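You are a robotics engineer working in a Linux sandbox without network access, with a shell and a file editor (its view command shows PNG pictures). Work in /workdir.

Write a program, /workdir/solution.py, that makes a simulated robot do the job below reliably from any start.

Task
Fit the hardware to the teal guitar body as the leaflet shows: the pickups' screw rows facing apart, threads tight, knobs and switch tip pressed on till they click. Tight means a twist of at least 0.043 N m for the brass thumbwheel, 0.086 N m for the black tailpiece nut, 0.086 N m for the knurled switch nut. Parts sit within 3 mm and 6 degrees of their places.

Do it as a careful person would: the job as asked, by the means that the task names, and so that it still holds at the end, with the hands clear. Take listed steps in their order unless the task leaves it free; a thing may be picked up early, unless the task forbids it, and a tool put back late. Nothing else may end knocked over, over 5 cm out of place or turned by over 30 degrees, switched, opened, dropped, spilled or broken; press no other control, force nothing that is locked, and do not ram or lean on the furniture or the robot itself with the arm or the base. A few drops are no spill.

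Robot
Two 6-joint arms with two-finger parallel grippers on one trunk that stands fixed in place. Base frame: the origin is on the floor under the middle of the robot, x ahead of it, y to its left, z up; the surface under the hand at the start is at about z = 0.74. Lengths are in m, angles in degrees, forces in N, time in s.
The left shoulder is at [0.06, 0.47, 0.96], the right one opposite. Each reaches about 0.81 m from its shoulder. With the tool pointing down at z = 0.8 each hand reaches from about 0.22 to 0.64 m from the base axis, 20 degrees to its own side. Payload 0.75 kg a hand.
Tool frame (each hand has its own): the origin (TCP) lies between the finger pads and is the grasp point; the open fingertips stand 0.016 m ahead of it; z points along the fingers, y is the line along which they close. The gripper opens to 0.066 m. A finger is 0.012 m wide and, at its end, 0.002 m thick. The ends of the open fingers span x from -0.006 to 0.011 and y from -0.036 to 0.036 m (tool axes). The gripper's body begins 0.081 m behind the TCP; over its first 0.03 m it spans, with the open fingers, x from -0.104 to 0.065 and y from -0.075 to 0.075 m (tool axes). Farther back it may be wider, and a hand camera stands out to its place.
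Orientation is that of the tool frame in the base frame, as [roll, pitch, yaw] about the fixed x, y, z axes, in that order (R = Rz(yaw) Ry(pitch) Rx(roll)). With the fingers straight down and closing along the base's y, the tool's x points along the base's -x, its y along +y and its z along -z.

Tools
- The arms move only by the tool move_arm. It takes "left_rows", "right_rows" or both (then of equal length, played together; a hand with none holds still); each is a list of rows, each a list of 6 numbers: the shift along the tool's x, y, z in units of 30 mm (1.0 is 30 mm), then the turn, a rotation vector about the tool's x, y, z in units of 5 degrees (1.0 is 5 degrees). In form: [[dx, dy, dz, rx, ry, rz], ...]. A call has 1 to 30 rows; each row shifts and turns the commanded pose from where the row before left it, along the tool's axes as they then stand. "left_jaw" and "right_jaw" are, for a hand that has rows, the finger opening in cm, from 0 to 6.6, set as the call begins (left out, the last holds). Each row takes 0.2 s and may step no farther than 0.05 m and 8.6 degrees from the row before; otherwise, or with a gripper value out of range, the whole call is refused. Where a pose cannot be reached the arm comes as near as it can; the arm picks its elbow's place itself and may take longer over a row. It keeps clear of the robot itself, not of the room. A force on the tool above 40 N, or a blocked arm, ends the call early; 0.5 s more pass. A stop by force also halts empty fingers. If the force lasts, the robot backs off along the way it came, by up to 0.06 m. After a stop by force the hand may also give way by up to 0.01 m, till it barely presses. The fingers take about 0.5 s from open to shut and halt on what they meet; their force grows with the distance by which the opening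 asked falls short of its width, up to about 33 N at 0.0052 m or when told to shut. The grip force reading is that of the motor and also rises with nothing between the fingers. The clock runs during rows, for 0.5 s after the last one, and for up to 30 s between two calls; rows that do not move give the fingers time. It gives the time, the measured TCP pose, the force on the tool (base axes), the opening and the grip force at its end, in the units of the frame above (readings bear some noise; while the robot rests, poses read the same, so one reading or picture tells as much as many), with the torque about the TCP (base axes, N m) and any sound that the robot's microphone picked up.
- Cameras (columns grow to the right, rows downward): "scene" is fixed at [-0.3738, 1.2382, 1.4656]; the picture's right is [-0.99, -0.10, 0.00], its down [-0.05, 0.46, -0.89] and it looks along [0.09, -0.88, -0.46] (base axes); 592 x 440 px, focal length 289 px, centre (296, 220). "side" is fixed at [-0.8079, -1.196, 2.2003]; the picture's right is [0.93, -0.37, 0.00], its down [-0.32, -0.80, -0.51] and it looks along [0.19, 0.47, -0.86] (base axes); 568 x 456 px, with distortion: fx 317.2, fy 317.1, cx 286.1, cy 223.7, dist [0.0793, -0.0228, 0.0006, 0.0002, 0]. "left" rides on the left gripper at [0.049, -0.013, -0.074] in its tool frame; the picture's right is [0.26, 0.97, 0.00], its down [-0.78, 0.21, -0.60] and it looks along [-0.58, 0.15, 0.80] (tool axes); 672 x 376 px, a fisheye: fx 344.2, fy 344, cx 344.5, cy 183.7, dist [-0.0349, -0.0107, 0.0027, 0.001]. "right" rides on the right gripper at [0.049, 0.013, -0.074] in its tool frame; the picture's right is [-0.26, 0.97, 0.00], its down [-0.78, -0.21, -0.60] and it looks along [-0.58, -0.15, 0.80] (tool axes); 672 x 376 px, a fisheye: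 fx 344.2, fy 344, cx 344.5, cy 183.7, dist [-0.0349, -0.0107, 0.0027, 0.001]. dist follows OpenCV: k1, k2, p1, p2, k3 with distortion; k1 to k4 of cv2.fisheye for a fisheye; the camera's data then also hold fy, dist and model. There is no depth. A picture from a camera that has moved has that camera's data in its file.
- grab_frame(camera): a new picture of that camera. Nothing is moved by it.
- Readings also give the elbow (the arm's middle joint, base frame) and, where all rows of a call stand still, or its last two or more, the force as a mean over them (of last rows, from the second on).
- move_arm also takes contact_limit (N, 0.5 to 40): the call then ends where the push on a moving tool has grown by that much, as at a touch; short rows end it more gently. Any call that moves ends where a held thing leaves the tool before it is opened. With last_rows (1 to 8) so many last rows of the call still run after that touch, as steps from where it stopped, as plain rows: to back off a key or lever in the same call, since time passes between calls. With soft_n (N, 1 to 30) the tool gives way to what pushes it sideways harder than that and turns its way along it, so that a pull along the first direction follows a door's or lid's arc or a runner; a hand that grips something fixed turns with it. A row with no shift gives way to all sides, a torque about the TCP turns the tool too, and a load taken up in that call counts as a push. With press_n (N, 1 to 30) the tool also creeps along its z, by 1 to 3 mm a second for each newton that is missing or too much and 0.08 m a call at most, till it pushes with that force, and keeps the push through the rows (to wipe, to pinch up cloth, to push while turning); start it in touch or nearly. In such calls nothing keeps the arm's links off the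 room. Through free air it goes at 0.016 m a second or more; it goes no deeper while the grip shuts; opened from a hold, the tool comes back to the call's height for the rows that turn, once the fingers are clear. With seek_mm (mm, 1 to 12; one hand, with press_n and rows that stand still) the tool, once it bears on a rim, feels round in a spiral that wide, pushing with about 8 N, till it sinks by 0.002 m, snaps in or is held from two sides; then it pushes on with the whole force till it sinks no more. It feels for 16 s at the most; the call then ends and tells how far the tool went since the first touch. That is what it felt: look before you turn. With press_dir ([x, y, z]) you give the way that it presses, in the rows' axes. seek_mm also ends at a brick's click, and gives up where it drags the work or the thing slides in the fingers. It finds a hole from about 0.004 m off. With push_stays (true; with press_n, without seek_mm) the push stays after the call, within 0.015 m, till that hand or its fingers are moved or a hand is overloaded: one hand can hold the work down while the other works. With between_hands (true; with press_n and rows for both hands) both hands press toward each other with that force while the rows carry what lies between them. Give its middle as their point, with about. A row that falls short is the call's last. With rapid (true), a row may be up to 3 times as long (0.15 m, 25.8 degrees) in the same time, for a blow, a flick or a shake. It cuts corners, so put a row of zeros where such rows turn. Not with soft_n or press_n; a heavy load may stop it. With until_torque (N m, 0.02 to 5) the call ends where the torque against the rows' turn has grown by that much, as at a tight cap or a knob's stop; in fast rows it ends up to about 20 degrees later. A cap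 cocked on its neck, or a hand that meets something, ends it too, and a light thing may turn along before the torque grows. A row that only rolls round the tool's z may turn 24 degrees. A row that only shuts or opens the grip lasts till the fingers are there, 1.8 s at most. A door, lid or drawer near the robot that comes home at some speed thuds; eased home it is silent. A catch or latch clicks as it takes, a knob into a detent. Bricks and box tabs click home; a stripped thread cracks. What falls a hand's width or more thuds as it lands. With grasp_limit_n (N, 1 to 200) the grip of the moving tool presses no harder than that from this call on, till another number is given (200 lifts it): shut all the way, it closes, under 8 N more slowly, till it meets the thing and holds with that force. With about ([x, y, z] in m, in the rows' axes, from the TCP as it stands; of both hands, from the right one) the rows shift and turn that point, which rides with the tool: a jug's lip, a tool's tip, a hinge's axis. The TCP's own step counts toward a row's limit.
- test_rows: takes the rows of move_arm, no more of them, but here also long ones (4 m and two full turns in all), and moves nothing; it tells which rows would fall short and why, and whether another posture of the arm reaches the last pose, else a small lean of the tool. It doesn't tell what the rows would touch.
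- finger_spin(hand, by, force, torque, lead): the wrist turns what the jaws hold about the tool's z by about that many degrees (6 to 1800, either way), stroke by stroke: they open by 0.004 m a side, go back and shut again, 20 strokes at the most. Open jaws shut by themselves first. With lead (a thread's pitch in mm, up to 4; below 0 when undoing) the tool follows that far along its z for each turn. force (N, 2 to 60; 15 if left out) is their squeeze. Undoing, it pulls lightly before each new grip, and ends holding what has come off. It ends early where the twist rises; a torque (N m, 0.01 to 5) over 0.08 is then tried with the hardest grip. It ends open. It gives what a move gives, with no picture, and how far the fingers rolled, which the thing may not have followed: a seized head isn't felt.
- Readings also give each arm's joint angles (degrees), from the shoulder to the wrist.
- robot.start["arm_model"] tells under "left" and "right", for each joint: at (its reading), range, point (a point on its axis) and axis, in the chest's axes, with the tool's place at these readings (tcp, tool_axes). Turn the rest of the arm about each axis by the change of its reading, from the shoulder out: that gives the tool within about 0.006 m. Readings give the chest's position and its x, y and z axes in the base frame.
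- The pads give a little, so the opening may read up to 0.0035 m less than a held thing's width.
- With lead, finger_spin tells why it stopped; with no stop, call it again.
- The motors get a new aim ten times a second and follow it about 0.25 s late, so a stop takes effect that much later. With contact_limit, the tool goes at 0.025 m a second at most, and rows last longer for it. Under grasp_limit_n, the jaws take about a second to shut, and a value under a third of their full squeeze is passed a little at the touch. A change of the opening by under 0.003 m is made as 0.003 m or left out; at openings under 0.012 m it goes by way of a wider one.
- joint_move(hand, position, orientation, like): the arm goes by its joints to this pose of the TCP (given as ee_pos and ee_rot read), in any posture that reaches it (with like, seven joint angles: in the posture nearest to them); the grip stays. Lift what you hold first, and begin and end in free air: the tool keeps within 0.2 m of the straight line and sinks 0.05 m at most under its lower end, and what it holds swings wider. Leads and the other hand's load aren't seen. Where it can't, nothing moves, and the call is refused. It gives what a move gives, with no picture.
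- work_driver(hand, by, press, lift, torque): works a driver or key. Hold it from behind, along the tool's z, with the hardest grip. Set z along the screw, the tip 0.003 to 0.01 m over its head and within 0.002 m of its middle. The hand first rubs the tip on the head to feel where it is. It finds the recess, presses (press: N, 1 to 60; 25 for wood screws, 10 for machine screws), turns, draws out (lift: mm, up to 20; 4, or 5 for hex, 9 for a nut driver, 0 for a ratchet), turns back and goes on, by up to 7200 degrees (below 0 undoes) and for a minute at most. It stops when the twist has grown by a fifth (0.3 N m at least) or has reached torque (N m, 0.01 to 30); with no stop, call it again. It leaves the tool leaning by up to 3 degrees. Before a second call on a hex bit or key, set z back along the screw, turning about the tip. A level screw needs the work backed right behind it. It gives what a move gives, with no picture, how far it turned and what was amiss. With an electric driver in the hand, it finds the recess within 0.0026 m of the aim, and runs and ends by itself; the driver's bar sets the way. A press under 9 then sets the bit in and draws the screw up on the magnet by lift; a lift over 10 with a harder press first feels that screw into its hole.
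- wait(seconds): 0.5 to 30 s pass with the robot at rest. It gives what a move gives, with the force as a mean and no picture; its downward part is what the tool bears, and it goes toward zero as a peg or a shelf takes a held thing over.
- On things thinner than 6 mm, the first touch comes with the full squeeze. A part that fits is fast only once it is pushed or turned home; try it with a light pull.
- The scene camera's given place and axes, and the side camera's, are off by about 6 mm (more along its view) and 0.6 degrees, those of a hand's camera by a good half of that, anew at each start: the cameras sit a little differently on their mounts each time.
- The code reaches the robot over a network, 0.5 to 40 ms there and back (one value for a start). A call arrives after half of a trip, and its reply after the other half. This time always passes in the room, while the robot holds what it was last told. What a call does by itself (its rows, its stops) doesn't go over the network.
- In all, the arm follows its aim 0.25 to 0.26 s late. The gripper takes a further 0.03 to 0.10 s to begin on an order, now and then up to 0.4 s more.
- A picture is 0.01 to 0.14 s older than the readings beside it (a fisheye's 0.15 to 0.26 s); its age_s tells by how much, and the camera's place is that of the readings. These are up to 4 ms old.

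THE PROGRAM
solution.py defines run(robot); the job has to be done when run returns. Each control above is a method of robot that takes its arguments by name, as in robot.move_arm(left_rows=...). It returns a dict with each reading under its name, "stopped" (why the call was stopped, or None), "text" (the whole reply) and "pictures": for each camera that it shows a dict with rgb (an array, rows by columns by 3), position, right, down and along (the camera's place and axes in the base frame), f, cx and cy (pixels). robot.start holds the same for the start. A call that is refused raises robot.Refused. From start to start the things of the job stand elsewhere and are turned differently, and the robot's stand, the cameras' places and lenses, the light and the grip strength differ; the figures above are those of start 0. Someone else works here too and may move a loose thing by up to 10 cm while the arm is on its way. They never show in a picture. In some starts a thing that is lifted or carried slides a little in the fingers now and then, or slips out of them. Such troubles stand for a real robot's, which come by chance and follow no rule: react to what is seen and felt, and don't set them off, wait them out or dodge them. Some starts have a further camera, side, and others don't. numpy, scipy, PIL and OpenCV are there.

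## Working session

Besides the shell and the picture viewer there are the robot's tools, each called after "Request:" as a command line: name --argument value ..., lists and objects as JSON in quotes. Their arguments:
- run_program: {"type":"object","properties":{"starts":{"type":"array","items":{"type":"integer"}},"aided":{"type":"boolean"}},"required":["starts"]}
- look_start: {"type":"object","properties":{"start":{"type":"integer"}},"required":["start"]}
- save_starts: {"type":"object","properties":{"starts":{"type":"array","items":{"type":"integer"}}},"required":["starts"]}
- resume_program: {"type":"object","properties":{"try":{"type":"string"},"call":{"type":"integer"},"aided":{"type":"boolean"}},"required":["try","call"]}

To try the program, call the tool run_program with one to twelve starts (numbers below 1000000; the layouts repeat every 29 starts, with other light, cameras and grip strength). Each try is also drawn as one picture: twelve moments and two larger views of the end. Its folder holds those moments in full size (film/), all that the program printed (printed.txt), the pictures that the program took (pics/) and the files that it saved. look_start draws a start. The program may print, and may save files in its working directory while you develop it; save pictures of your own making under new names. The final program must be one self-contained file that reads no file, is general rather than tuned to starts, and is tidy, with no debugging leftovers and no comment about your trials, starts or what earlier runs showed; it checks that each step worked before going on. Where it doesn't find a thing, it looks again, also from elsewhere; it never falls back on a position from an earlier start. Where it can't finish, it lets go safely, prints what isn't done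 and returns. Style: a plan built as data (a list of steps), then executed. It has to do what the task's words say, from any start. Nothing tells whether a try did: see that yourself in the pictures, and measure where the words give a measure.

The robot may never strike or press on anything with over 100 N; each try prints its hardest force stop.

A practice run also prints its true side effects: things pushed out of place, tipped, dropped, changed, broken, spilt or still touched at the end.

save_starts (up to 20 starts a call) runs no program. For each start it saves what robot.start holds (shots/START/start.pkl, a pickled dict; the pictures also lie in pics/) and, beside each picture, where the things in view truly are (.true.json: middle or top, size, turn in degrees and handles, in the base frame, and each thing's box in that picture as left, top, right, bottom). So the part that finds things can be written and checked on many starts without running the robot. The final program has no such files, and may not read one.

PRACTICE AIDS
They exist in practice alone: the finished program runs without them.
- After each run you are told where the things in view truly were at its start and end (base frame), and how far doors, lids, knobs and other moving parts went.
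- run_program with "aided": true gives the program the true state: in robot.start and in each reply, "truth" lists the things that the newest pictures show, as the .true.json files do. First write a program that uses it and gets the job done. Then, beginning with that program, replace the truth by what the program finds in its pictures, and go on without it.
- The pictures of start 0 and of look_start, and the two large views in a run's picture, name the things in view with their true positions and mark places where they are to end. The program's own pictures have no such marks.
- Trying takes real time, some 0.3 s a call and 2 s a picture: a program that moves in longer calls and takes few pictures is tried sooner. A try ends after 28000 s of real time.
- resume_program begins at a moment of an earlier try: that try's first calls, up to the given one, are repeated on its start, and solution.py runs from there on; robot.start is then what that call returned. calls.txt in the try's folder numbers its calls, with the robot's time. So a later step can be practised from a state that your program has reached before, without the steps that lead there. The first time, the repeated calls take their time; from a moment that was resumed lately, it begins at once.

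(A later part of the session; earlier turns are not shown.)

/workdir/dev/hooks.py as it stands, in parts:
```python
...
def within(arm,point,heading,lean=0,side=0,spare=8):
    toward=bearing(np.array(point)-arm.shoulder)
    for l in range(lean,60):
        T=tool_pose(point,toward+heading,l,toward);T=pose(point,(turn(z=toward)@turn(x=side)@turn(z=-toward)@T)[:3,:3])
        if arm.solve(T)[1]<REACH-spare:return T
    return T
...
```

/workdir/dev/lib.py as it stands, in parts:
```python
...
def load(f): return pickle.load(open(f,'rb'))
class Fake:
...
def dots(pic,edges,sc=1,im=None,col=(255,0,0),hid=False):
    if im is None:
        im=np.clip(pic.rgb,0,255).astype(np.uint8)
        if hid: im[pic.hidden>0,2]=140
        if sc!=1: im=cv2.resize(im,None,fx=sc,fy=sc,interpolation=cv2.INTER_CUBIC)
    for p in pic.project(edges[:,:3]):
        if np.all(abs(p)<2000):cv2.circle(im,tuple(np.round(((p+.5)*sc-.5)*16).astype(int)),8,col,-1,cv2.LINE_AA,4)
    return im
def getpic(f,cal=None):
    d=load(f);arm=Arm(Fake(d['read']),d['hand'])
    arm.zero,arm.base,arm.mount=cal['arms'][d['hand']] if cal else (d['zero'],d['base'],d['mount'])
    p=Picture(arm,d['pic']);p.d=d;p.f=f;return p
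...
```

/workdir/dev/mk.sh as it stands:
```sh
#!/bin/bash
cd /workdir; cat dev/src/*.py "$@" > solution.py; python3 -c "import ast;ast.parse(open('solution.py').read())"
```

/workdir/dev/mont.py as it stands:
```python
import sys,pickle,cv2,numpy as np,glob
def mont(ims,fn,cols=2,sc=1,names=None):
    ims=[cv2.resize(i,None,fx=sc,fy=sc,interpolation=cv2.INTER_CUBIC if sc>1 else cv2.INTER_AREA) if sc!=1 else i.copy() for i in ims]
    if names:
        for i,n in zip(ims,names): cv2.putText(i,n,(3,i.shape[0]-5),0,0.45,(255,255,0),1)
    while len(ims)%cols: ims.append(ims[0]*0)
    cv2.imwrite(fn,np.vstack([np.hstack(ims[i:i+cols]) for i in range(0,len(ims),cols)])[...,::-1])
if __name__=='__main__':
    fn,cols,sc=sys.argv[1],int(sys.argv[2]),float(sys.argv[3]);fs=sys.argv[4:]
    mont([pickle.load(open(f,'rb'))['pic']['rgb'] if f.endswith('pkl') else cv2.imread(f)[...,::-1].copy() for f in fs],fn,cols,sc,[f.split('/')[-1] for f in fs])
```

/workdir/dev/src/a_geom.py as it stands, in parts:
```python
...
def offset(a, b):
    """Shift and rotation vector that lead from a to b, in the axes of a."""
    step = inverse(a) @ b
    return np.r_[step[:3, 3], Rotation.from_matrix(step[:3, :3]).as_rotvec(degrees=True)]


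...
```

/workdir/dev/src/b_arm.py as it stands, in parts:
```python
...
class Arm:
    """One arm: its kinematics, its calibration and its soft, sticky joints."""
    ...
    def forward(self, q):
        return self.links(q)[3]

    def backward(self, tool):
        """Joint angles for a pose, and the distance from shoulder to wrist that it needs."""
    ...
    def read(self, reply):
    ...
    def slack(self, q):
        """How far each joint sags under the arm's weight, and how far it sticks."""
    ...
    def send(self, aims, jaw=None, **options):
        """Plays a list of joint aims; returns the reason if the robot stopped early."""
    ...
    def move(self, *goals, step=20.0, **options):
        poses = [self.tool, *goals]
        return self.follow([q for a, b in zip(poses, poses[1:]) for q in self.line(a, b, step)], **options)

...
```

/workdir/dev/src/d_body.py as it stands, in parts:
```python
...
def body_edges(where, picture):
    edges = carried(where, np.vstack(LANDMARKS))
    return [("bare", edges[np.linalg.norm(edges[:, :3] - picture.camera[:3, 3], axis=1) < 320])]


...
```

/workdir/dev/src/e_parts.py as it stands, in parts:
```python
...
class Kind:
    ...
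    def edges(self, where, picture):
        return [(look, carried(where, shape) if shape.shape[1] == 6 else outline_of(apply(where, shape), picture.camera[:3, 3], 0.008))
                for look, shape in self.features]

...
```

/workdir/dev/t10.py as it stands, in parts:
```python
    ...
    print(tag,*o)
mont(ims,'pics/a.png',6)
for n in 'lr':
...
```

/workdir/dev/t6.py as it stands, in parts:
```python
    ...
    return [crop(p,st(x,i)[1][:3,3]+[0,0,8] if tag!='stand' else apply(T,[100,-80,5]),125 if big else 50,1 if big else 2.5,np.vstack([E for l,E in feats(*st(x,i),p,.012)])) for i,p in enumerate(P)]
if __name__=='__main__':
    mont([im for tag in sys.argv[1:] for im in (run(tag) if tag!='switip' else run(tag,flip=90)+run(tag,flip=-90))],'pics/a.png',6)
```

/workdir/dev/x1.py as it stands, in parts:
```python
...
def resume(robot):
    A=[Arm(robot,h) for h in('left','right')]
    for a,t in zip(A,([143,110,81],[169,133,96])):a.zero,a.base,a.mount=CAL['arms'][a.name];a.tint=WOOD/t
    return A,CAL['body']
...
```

Request:
resume_program --try "010_start0" --call 37 --aided true

```text
start 0: the program ran to its end; ended at 300 s after 89 calls; force stops 0; side effects: none; picture: runs/011_start0/film.png
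truly, at the start (base frame, m): teal guitar body middle [0.447, 0.027, 0.776], turned -90.0 degrees; covered pickup middle [0.292, 0.309, 0.752], turned 105.0 degrees; cream pickup ring middle [0.463, 0.3, 0.744], turned -97.0 degrees; covered pickup middle [0.344, 0.398, 0.752], turned 30.0 degrees; cream pickup ring middle [0.47, 0.389, 0.744], turned -80.0 degrees; six-saddle bridge middle [0.551, 0.368, 0.747], turned -11.0 degrees; chrome tailpiece middle [0.614, 0.359, 0.747], turned 169.0 degrees; cream control panel middle [0.326, -0.385, 0.756], turned 45.0 degrees; output jack middle [0.644, -0.309, 0.753], turned -110.0 degrees; round switch plate middle [0.46, -0.433, 0.741], turned -93.0 degrees; black pickguard middle [0.573, -0.277, 0.749], turned -90.0 degrees; black tailpiece nut middle [0.424, -0.337, 0.747], turned -110.0 degrees; brass thumbwheel middle [0.509, -0.347, 0.744], turned -87.0 degrees; black tailpiece nut middle [0.687, -0.363, 0.747], turned 33.0 degrees; chrome dome knob middle [0.41, -0.264, 0.75], turned 108.0 degrees; chrome dome knob middle [0.624, -0.443, 0.75], turned -29.0 degrees
truly, at the end (base frame, m): teal guitar body middle [0.447, 0.027, 0.776], turned -90.0 degrees; covered pickup middle [0.448, 0.034, 0.787], turned 90.0 degrees; cream pickup ring middle [0.448, 0.034, 0.791], turned -90.0 degrees; covered pickup middle [0.344, 0.398, 0.752], turned 30.0 degrees; cream pickup ring middle [0.47, 0.389, 0.744], turned -80.0 degrees; six-saddle bridge middle [0.551, 0.368, 0.747], turned -11.0 degrees; chrome tailpiece middle [0.614, 0.359, 0.747], turned 169.0 degrees; cream control panel middle [0.326, -0.385, 0.756], turned 45.0 degrees; output jack middle [0.644, -0.309, 0.753], turned -110.0 degrees; round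 switch plate middle [0.46, -0.433, 0.741], turned -93.0 degrees; black pickguard middle [0.573, -0.277, 0.749], turned -90.0 degrees; brass thumbwheel middle [0.569, -0.448, 0.744], turned -114.0 degrees; brass thumbwheel middle [0.41, 0.088, 0.797], turned 156.0 degrees; black tailpiece nut middle [0.687, -0.363, 0.747], turned 33.0 degrees; chrome dome knob middle [0.41, -0.264, 0.75], turned 108.0 degrees; chrome dome knob middle [0.624, -0.443, 0.75], turned -29.0 degrees
```

```bash
cd /workdir; cat runs/011_start0/log.txt | cut -c1-700; cat > dev/v.py <<'E'
from lib import *
import os
KINDS_={k.name:k for k in globals().copy().values() if isinstance(k,Kind)}
ims=[];names=[]
for f in sys.argv[3:]:
    p=getpic(f);im=p.d['pic']['rgb'].copy()
    for g in glob.glob(os.path.dirname(f)+'/'+os.path.basename(f)[:3]+'_*.fit'):
        n,T=load(g);E=body_edges(T,p) if n=='body' else KINDS_[n].edges(T,p)
        if E:im=dots(p,np.vstack([e for l,e in E])[::2],im=im)
    ims.append(im);names.append(os.path.basename(f))
mont(ims,'pics/a.png',int(sys.argv[1]),float(sys.argv[2]),names)
E
python3 dev/v.py 3 .8 runs/011_start0/0*.pkl
```

```text
  see pickup [-0.35  1.29 -0.4   0.06 -0.    0.09] 118 178
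   trim [-0.07  0.5  -0.04] -0.4
   trim [-0.14 -1.51 -0.05] -0.9
  at [ 0.62  1.    0.53 -0.18  0.22  0.25] t89 gap 50.0 ff 0 F [-8.2, 5.6, 5.1]
  shut [-0.61 -0.73  0.65  0.12  0.02  0.35] t91 gap 37.2 ff 34 F [-6.5, 3.0, 4.1]
  lifted t92 gap 37.2 ff 33 F [-2.8, 1.2, -11.6] nominal-held [ 0.6   0.   -0.65]
  body [-0.28 -0.2  -0.58  0.04 -0.11  0.09] 105 112 [0.09 0.08 0.07 0.09 0.05 0.04]
  hand pickup [ 0.19 -0.67  0.35  0.48  0.13  0.03] 112 175
  lower 3 [ 1.06  0.19  1.7   0.17 -0.22  0.14] t97 gap 37.2 ff 33 F [23.1, -25.8, -4.2] None
   trim [ 0.2  -1.06 -0.14] -1.3
   trim [ 0.9  -0.07 -0.23] -1.3
   trim [ 0.64 -0.19  0.17] -1.0
   trim [ 0.11 -1.1  -0.14] -0.6
   trim [ 0.03 -0.75 -0.15] -3.2
  lower -3 [-0.76 -1.3  -1.1  -0.34  0.27  0.15] t102 gap 37.2 ff 33 F [-19.7, 22.2, 1.2] None
  lower -13 [ -0.14  -0.28 -10.39  -0.24   0.07   0.09] t103 gap 37.2 ff 33 F [5.4, -6.5, 7.5] None
  done pickup [-1.2   1.81  5.69  3.04  0.27  0.24] 146 185
  see pickup ring [-1.04 -2.33  0.52  0.03 -0.01  0.01] 192 193
   trim [-1.01  0.36  0.05] 1.0
   trim [-1.12  0.39 -0.14] 1.1
  at [-2.5  -0.63 -1.42  0.27 -0.46 -0.15] t116 gap 61.0 ff 0 F [-5.2, 2.3, 4.3]
  shut [-2.57 -0.44 -0.84  0.28 -0.36 -0.15] t117 gap 48.2 ff 34 F [-8.6, 2.0, 5.1]
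  lifted t118 gap 48.2 ff 32 F [-1.1, 0.4, -8.2] nominal-held [2.69 0.   0.8 ]
  body [ 0.16 -0.22 -0.12  0.04 -0.11  0.06] 99 105 [0.1  0.09 0.08 0.09 0.05 0.04]
  hand pickup ring [-0.08  0.15  0.31 -0.17  0.03 -0.08] 173 188
  lower 13 [ 0.01  0.3  13.14  0.04 -0.04 -0.08] t124 gap 48.2 ff 33 F [21.0, -24.2, -2.6] None
   trim [-0.29 -0.02  0.08] 0.1
   trim [ 0.23  0.22 -0.31] 0.1
   trim [ 0.94 -0.79  0.1 ] 2.5
   trim [-1.07  0.79  0.19] 1.9
   trim [ 0.08 -0.07  0.08] 0.7
  lower 7 [ 2.41  1.57 12.15  0.46 -0.62  0.21] t128 gap 48.2 ff 33 F [-17.9, 22.9, 2.7] None
  lower 1 [ 1.37  1.82 10.33  0.56 -0.52  0.23] t130 gap 48.2 ff 33 F [8.9, -10.5, 14.2] None
  done pickup ring [ 0.79  0.01  1.85 -0.39  0.04  0.41] 156 182
  see thumbwheel [ 1.77  1.41 -0.21 -0.    0.    0.2 ] 66 67
   trim [0.88 2.57 0.44] -0.1
   trim [-1.41  0.27 -0.28] -0.4
  at [ 0.86 -2.48  0.22  0.11  0.04  0.33] t145 gap 33.0 ff 0 F [-13.7, -3.8, 3.4]
  shut [ 0.71 -2.31  0.42  0.11  0.04  0.33] t146 gap 18.6 ff 33 F [-6.0, -2.0, 2.7]
  lifted t148 gap 18.6 ff 33 F [0.9, 0.2, -7.5] nominal-held [-0.71  0.   -0.42]
  body [-0.78  0.14 -0.35  0.04  0.19  0.11] 110 120 [0.07 0.07 0.09 0.08 0.06 0.05]
  hand thumbwheel [ 1.55 -0.1  -0.26  0.01  0.05 -0.02] 45 58
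  lower 3 [-0.66 -1.73  2.96  0.13  0.19 -0.47] t153 gap 18.4 ff 33 F [14.0, 21.2, -4.1] None
  lower -0.3 [-0.56 -2.33 -0.22 -0.07  0.2  -0.25] t154 gap 18.4 ff 33 F [-10.3, -16.1, 4.9] None
  done thumbwheel [ 0.53 -2.98 -2.92  0.88  1.4   0.14] 55 69
  see thumbwheel [ 2.77  0.17 -0.21 -0.    0.   -0.2 ] 53 71
   trim [-0.08  0.03 -0.04] 0.0
  at [-0.42  0.23 -0.6  -0.13 -0.14  0.04] t169 gap 33.0 ff 0 F [3.6, -3.3, 5.4]
  shut [-0.47  0.32 -0.09 -0.24 -0.24  0.03] t170 gap 19.8 ff 33 F [-3.3, 4.8, 4.5]
  lifted t172 gap 19.8 ff 33 F [-2.0, 2.9, -8.3] nominal-held [0.55 0.   0.08]
  body [ 0.13  0.31 -0.16 -0.03 -0.02  0.09] 58 91 [0.09 0.12 0.18 0.08 0.09 0.07]
  hand thumbwheel [-0.51 -0.01 -0.05  0.    0.02 -0.  ] 55 68
  lower 25 [ 0.42  0.79 25.23 -0.01 -0.13 -0.  ] t175 gap 19.8 ff 33 F [3.1, -3.6, 4.4] None
   trim [-0.88 -0.23  0.  ] 0.2
   trim [ 0.11 -0.76  0.01] -1.1
   trim [ 0.63 -0.22  0.01] -2.0
   trim [ 0.41 -0.4   0.  ] -2.7
   trim [ 0.39 -0.4   0.  ] -2.9
  lower 19 [-0.03  0.14 19.13  0.1   0.07  0.02] t180 gap 19.8 ff 33 F [1.2, -1.3, 4.2] None
  lower 17 [-0.19 -0.33 17.56 -0.01  0.27  0.01] t181 gap 19.8 ff 33 F [2.9, -2.1, 5.1] None
t: 209.0
left_ee_pos: [0.4098, 0.083, 0.8174]
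left_ee_rot: [179.8, -2.1, 21.5]
left_contact_force: [-2.5, 3.1, 1.2]
left_mean force: [-2.92, 3.46, 1.1]
left_moment: [-0.16, 0.0, -0.01]
left_finger_gap: 0.0042
left_finger_force: 10.4
left_joint angles: [48.6, 42.2, 0.0, 72.5, -2.2, 64.4, -109.0]
left_elbow: [0.2221, 0.2859, 1.142]
right_ee_pos: [0.3243, -0.4218, 0.932]
right_ee_rot: [177.8, -1.1, 177.0]
right_contact_force: [2.4, -0.1, -2.0]
right_mean force: [2.34, 0.33, -1.15]
right_moment: [0.03, -0.02, -0.04]
right_finger_gap: 0.066
right_finger_force: 0.0
right_joint angles: [8.6, -10.7, 0.0, 127.3, 2.6, 64.1, 10.4]
right_elbow: [0.0629, -0.4701, 1.2661]
chest position: [-0.0, -0.0001, 0.96]
chest axes: [[1.0, 0.0, 0.0001], [0.0, 1.0, 0.0], [-0.0001, 0.0, 1.0]]
fingers rolled: 150.0
strokes: 2
stopped: the grip shut on nothing
[   0.73    1.92   12.33   -0.14    0.69 -110.68]
  spun thumbwheel [-1.04 -0.64  4.88  0.47 -0.81 -0.  ] 19 35
t: 300.4
left_ee_pos: [0.41, 0.078, 0.8051]
left_ee_rot: [-175.2, 0.1, -47.6]
left_contact_force: [-3.6, 5.5, 0.1]
left_mean force: [-0.31, 1.72, 0.24]
left_moment: [-0.27, -0.26, -0.11]
left_finger_gap: 0.066
left_finger_force: 0.1
left_joint angles: [50.1, 44.9, 0.0, 70.0, -5.3, 65.4, -175.3]
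left_elbow: [0.2231, 0.2752, 1.1299]
right_ee_pos: [0.3244, -0.4219, 0.9333]
right_ee_rot: [177.8, -0.8, 177.0]
right_contact_force: [0.1, 0.5, -0.7]
right_mean force: [0.29, 0.01, -0.37]
right_moment: [0.02, -0.02, 0.01]
right_finger_gap: 0.066
right_finger_force: 0.0
right_joint angles: [8.6, -11.0, 0.0, 127.3, 2.6, 64.1, 10.4]
right_elbow: [0.0608, -0.47, 1.2661]
chest position: [-0.0, -0.0001, 0.96]
chest axes: [[1.0, 0.0, 0.0], [0.0, 1.0, 0.0], [0.0, 0.0, 1.0]]
fingers rolled: 155.0
strokes: 6
[   5.31   -2.     -0.17   -2.45    5.26 -179.65]
  spun thumbwheel [-0.22  1.23 -2.15 -0.88  0.07  0.  ] 8 96
```

View /workdir/pics/a.png

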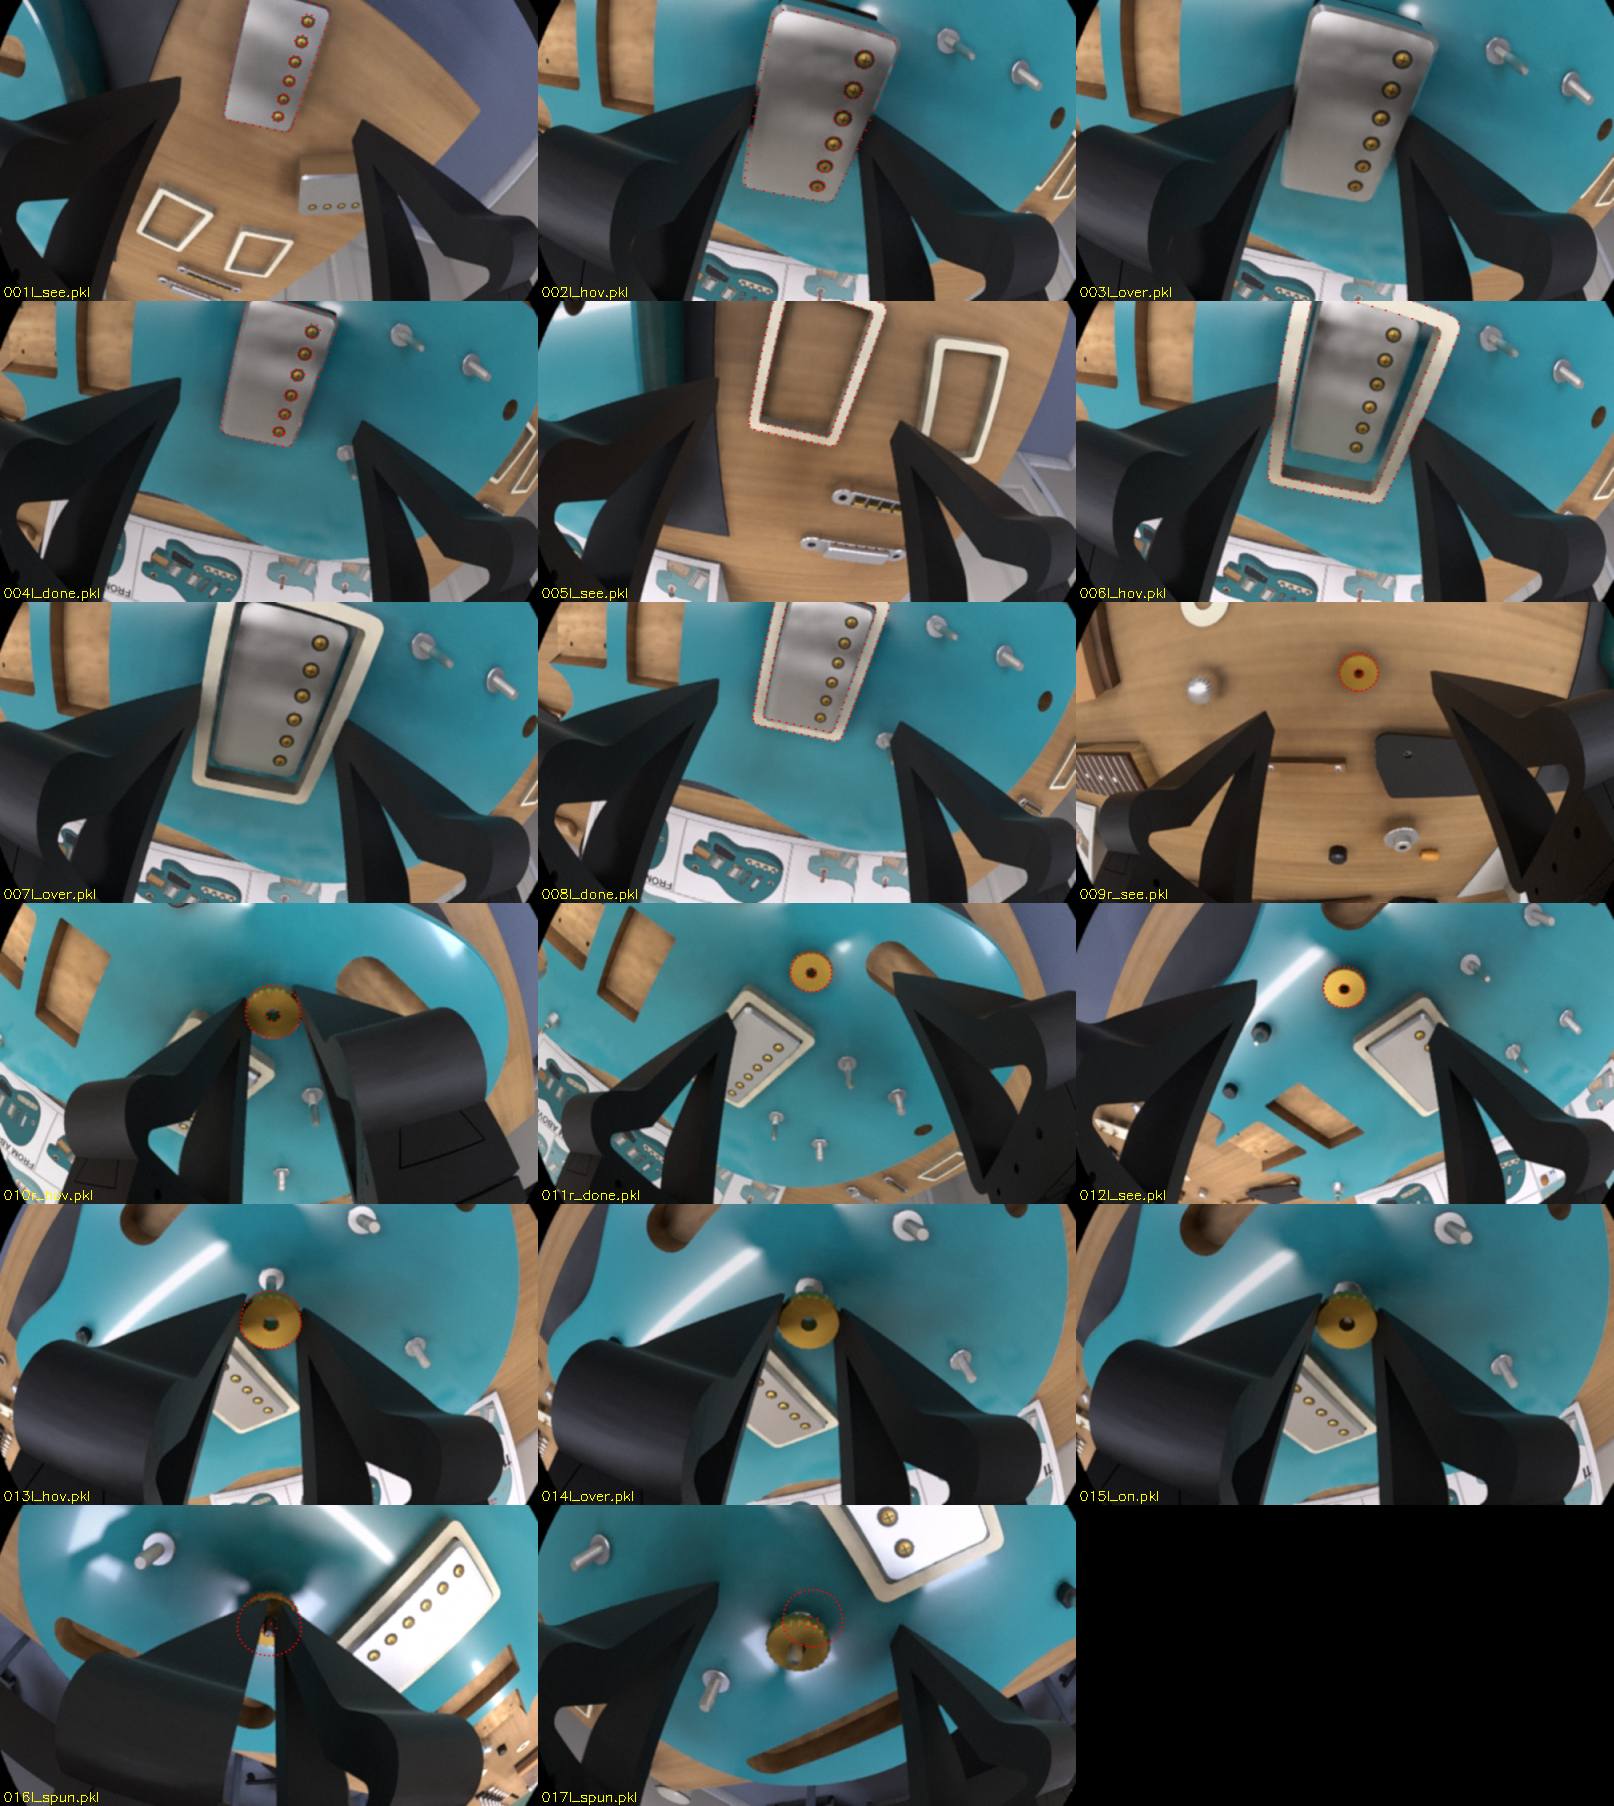

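```bash
cd /workdir; ls runs/008_start0 runs/009_start0; for r in 008 009; do sed -n '/^def run/,$p' runs/${r}_start0/solution.py | head -40; done; cat dev/idj3.py | head -50
```

```text
runs/008_start0:
calls.txt
film
film.png
left001f.pkl
left002f.pkl
left003f.pkl
left004f.pkl
left005f.pkl
left006f.pkl
left007f.pkl
log.pkl
pics
printed.txt
right001f.pkl
right002f.pkl
right003f.pkl
right004f.pkl
right005f.pkl
right006f.pkl
right007f.pkl
solution.py

runs/009_start0:
calls.txt
film
film.png
log.txt
pics
printed.txt
solution.py
def run(robot):
    import builtins,io,contextlib
    log=[]
    with contextlib.redirect_stdout(io.StringIO()):
        A={h:Arm(robot,h) for h in SG}
        for h,a in A.items(): a.go([0.35,-SG[h]*0.3,0.95],down())
        for h,a in A.items():
            p=np.array([0.45,-SG[h]*0.12,0.87]);R=leaned(h,p,0);a.go(p+[0,0,.03],R);a.go(p,R,extra=1)
            for jaw in (6.6,5,4,3,2,1,0):
                a.send([a.qc]*4,jaw);a.pic('f')
            a.send([a.qc]*4,3)
            if h=='left':
                def step(tag,dq,n=1):
                    a.send([a.qc+np.radians(dq)*(i+1)/n for i in range(n)]);log.append((tag,a.qc.copy(),a.q.copy(),a.p.copy(),a.last[h+'_contact_force'],a.last['t']))
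                for i in range(8):step('zero',np.zeros(6))
                for j,s in ((3,.08),(4,.08),(5,.15),(0,.06)):
                    for sg in (1,-1):
                        for i in range(10):step(f'q{j}',np.eye(6)[j]*s*sg)
                for i in range(12):
                    q=ik(h,fk(h,a.qc)[0]-[0,0,.0007],fk(h,a.qc)[1]);step('z',np.degrees(q-a.qc))
            a.go([0.35,-SG[h]*0.3,0.95],down())
    pickle.dump(log,open('log.pkl','wb'))
def run(robot):
    A,body=setup(robot);survey(A);done=set()
    for a in A:
        for (name,c),t in sorted(TRUTH.items(),key=lambda k:k[0][1][0]):
            c=np.array(c)*1000
            if 'body' in name or 'leaflet' in name or name in done or c[1]*a.side>0 or max(t['size'])>.17 or c[0]>790:continue
            done.add(name);tag=name.split()[-2][:3]+name.split()[-1]
            for hd,lean,z,d in((60,0,50,22),(-60,0,50,22),(0,35,62,-35)):
                p=np.array([c[0],c[1],TABLE+z]);p+=apply(turn(z=bearing(p-a.shoulder)+hd),[d,0,0]);T=within(a,p,hd,lean)
                a.travel(T,rest=1) if hd==60 else a.move(T,rest=1);snap(a,tag)
        for tag,at in ([('stud',(-108,-41)),('post',(-58,-37)),('cav',(-5,0)),('jackhole',(-168,-30))] if a.side<0 else [('switch',(150,95)),('stand',(100,-80))]):
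            c=apply(body,[*at,0])
            for hd,lean,z,d in((60,0,48,22),(-60,0,48,22),(0,35,40,-20)):
                p=c+[0,0,z];p+=apply(turn(z=bearing(p-a.shoulder)+hd),[d,0,0]);T=within(a,p,hd,lean)
                a.travel(T,rest=1) if hd==60 else a.move(T,rest=1);snap(a,tag)
        a.park()
    pickle.dump(TRUTH,open('truth.pkl','wb'))
import sys;sys.path.insert(0,'dev')
from idj import *
for s in range(1):
  for h in ['left']:
    L=[e for e in pickle.load(open(f'runs/006_start{s}/log.pkl','rb')) if e['h']==h]
    for i in range(30,72):
        a,b=L[i-1],L[i]
        dc=(fk(h,b['qc'])[0]-fk(h,a['qc'])[0])*1000;dm=(b['p']-a['p'])*1000
        print(i,np.degrees(b['qc']-a['qc']),np.degrees(ik(h,b['p'],b['R'])-ik(h,a['p'],a['R'])),dc,dm-dc)
```

```bash
cd /workdir; sed -i '/^def run(robot)/,$d' dev/x1.py; cat > dev/x2.py <<'E'
def run(robot):
    (L,R),body=resume(robot);a=L;D=[]
    a.move(within(a,[420,90,860],0));a.move(within(a,[420,90,840],0));a.aim=a.joints-a.slack(a.joints)[0]+a.sense*a.slack(a.joints)[1]
    def rec(tag):D.append((tag,a.aim.copy(),a.joints.copy(),a.reading.copy(),{k:v for k,v in a.reply.items() if k.startswith('left') or k=='t'}))
    a.send([a.joints-a.slack(a.joints)[0]]*2);rec('c')
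    for i in range(25):a.send([a.aim]*2);rec('zero')
    for i in range(8):a.read(robot.wait(seconds=1));rec('wait')
    for j,s,n in((4,.06,22),(0,.05,22),(1,.12,22),(2,.12,22),(3,.08,16)):
        for sg in(1,-1):
            for i in range(n):a.send([a.aim+np.eye(6)[j]*s*sg]);rec(f'q{j+1}')
        a.send([a.joints-a.slack(a.joints)[0]]*2);rec('c')
    pickle.dump(D,open('D.pkl','wb'))
E
dev/mk.sh dev/hooks.py dev/x1.py dev/x2.py
```

```text
(no output)
```

Request:
resume_program --try "010_start0" --call 37

```text
start 0: the program ran to its end; ended at 281 s after 249 calls; force stops 0; side effects: none; picture: runs/012_start0/film.png
truly, at the start (base frame, m): teal guitar body middle [0.447, 0.027, 0.776], turned -90.0 degrees; covered pickup middle [0.292, 0.309, 0.752], turned 105.0 degrees; cream pickup ring middle [0.463, 0.3, 0.744], turned -97.0 degrees; covered pickup middle [0.344, 0.398, 0.752], turned 30.0 degrees; cream pickup ring middle [0.47, 0.389, 0.744], turned -80.0 degrees; six-saddle bridge middle [0.551, 0.368, 0.747], turned -11.0 degrees; chrome tailpiece middle [0.614, 0.359, 0.747], turned 169.0 degrees; cream control panel middle [0.326, -0.385, 0.756], turned 45.0 degrees; output jack middle [0.644, -0.309, 0.753], turned -110.0 degrees; round switch plate middle [0.46, -0.433, 0.741], turned -93.0 degrees; black pickguard middle [0.573, -0.277, 0.749], turned -90.0 degrees; black tailpiece nut middle [0.424, -0.337, 0.747], turned -110.0 degrees; brass thumbwheel middle [0.509, -0.347, 0.744], turned -87.0 degrees; black tailpiece nut middle [0.687, -0.363, 0.747], turned 33.0 degrees; chrome dome knob middle [0.41, -0.264, 0.75], turned 108.0 degrees; chrome dome knob middle [0.624, -0.443, 0.75], turned -29.0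 degrees
truly, at the end (base frame, m): teal guitar body middle [0.447, 0.027, 0.776], turned -90.0 degrees; covered pickup middle [0.292, 0.309, 0.752], turned 105.0 degrees; cream pickup ring middle [0.463, 0.3, 0.744], turned -97.0 degrees; covered pickup middle [0.344, 0.398, 0.752], turned 30.0 degrees; cream pickup ring middle [0.47, 0.389, 0.744], turned -80.0 degrees; six-saddle bridge middle [0.551, 0.368, 0.747], turned -11.0 degrees; chrome tailpiece middle [0.614, 0.359, 0.747], turned 169.0 degrees; cream control panel middle [0.326, -0.385, 0.756], turned 45.0 degrees; output jack middle [0.644, -0.309, 0.753], turned -110.0 degrees; round switch plate middle [0.46, -0.433, 0.741], turned -93.0 degrees; black pickguard middle [0.573, -0.277, 0.749], turned -90.0 degrees; brass thumbwheel middle [0.569, -0.448, 0.744], turned -114.0 degrees; brass thumbwheel middle [0.509, -0.347, 0.744], turned -87.0 degrees; black tailpiece nut middle [0.687, -0.363, 0.747], turned 33.0 degrees; chrome dome knob middle [0.41, -0.264, 0.75], turned 108.0 degrees; chrome dome knob middle [0.624, -0.443, 0.75], turned -29.0 degrees
```

```bash
cd /workdir; python3 -c "import matplotlib" ; cat > dev/u1.py <<'E'
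from lib import *
D=load(sys.argv[1]+'/D.pkl');a=Arm(Fake(load('runs/010_start0/001l_cal.pkl')['read']),'left')
def plot(series,fn,H=170,W=1500):
    out=[]
    for name,ys in series:
        im=np.full((H,W,3),255,np.uint8);lo,hi=min(y.min() for y in ys),max(y.max() for y in ys)
        for k,y in enumerate(ys):
            P=np.c_[np.linspace(40,W-5,len(y)),H-8-(y-lo)/(hi-lo+1e-9)*(H-25)].astype(np.int32);cv2.polylines(im,[P],False,[(0,0,255),(255,0,0),(0,150,0)][k],1,cv2.LINE_AA)
        cv2.putText(im,f'{name} {lo:.2f}..{hi:.2f}',(3,12),0,.45,(0,0,0));im[-1]=0;out.append(im)
    cv2.imwrite(fn,np.vstack(out))
aim=np.array([d[1] for d in D]);q=np.array([a.backward(d[3])[0] for d in D]);tau=[]
for d,qq in zip(D,q):
    T=a.forward(qq);J=np.array([(lambda e:np.r_[T[:3,:3]@e[:3]/1000,np.radians(T[:3,:3]@e[3:])])(offset(T,a.forward(qq+k*.01)))/np.radians(.01) for k in np.eye(6)])
    tau.append(J@np.r_[d[4].get('left_mean force',d[4]['left_contact_force']),d[4]['left_moment']])
tau=np.array(tau);sag=a.slack(q[0])[0];print(q[0],a.slack(q[0]))
if __name__=='__main__':
  plot([s for j in range(5) for s in((f'q{j+1}',[aim[:,j]+sag[j]-q[0,j],q[:,j]-q[0,j]]),(f'tau{j+1}',[-tau[:,j]]))],'pics/a.png',150)
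E
python3 dev/u1.py runs/012_start0
```

```text
[47.64 41.33 69.34 -1.74 68.05  1.09] (array([0.  , 1.57, 0.36, 0.01, 0.  , 0.  ]), array([0.15, 1.19, 0.43, 0.15, 0.19, 0.16]))Traceback (most recent call last):
  File "<string>", line 1, in <module>
    import matplotlib
ModuleNotFoundError: No module named 'matplotlib'
```

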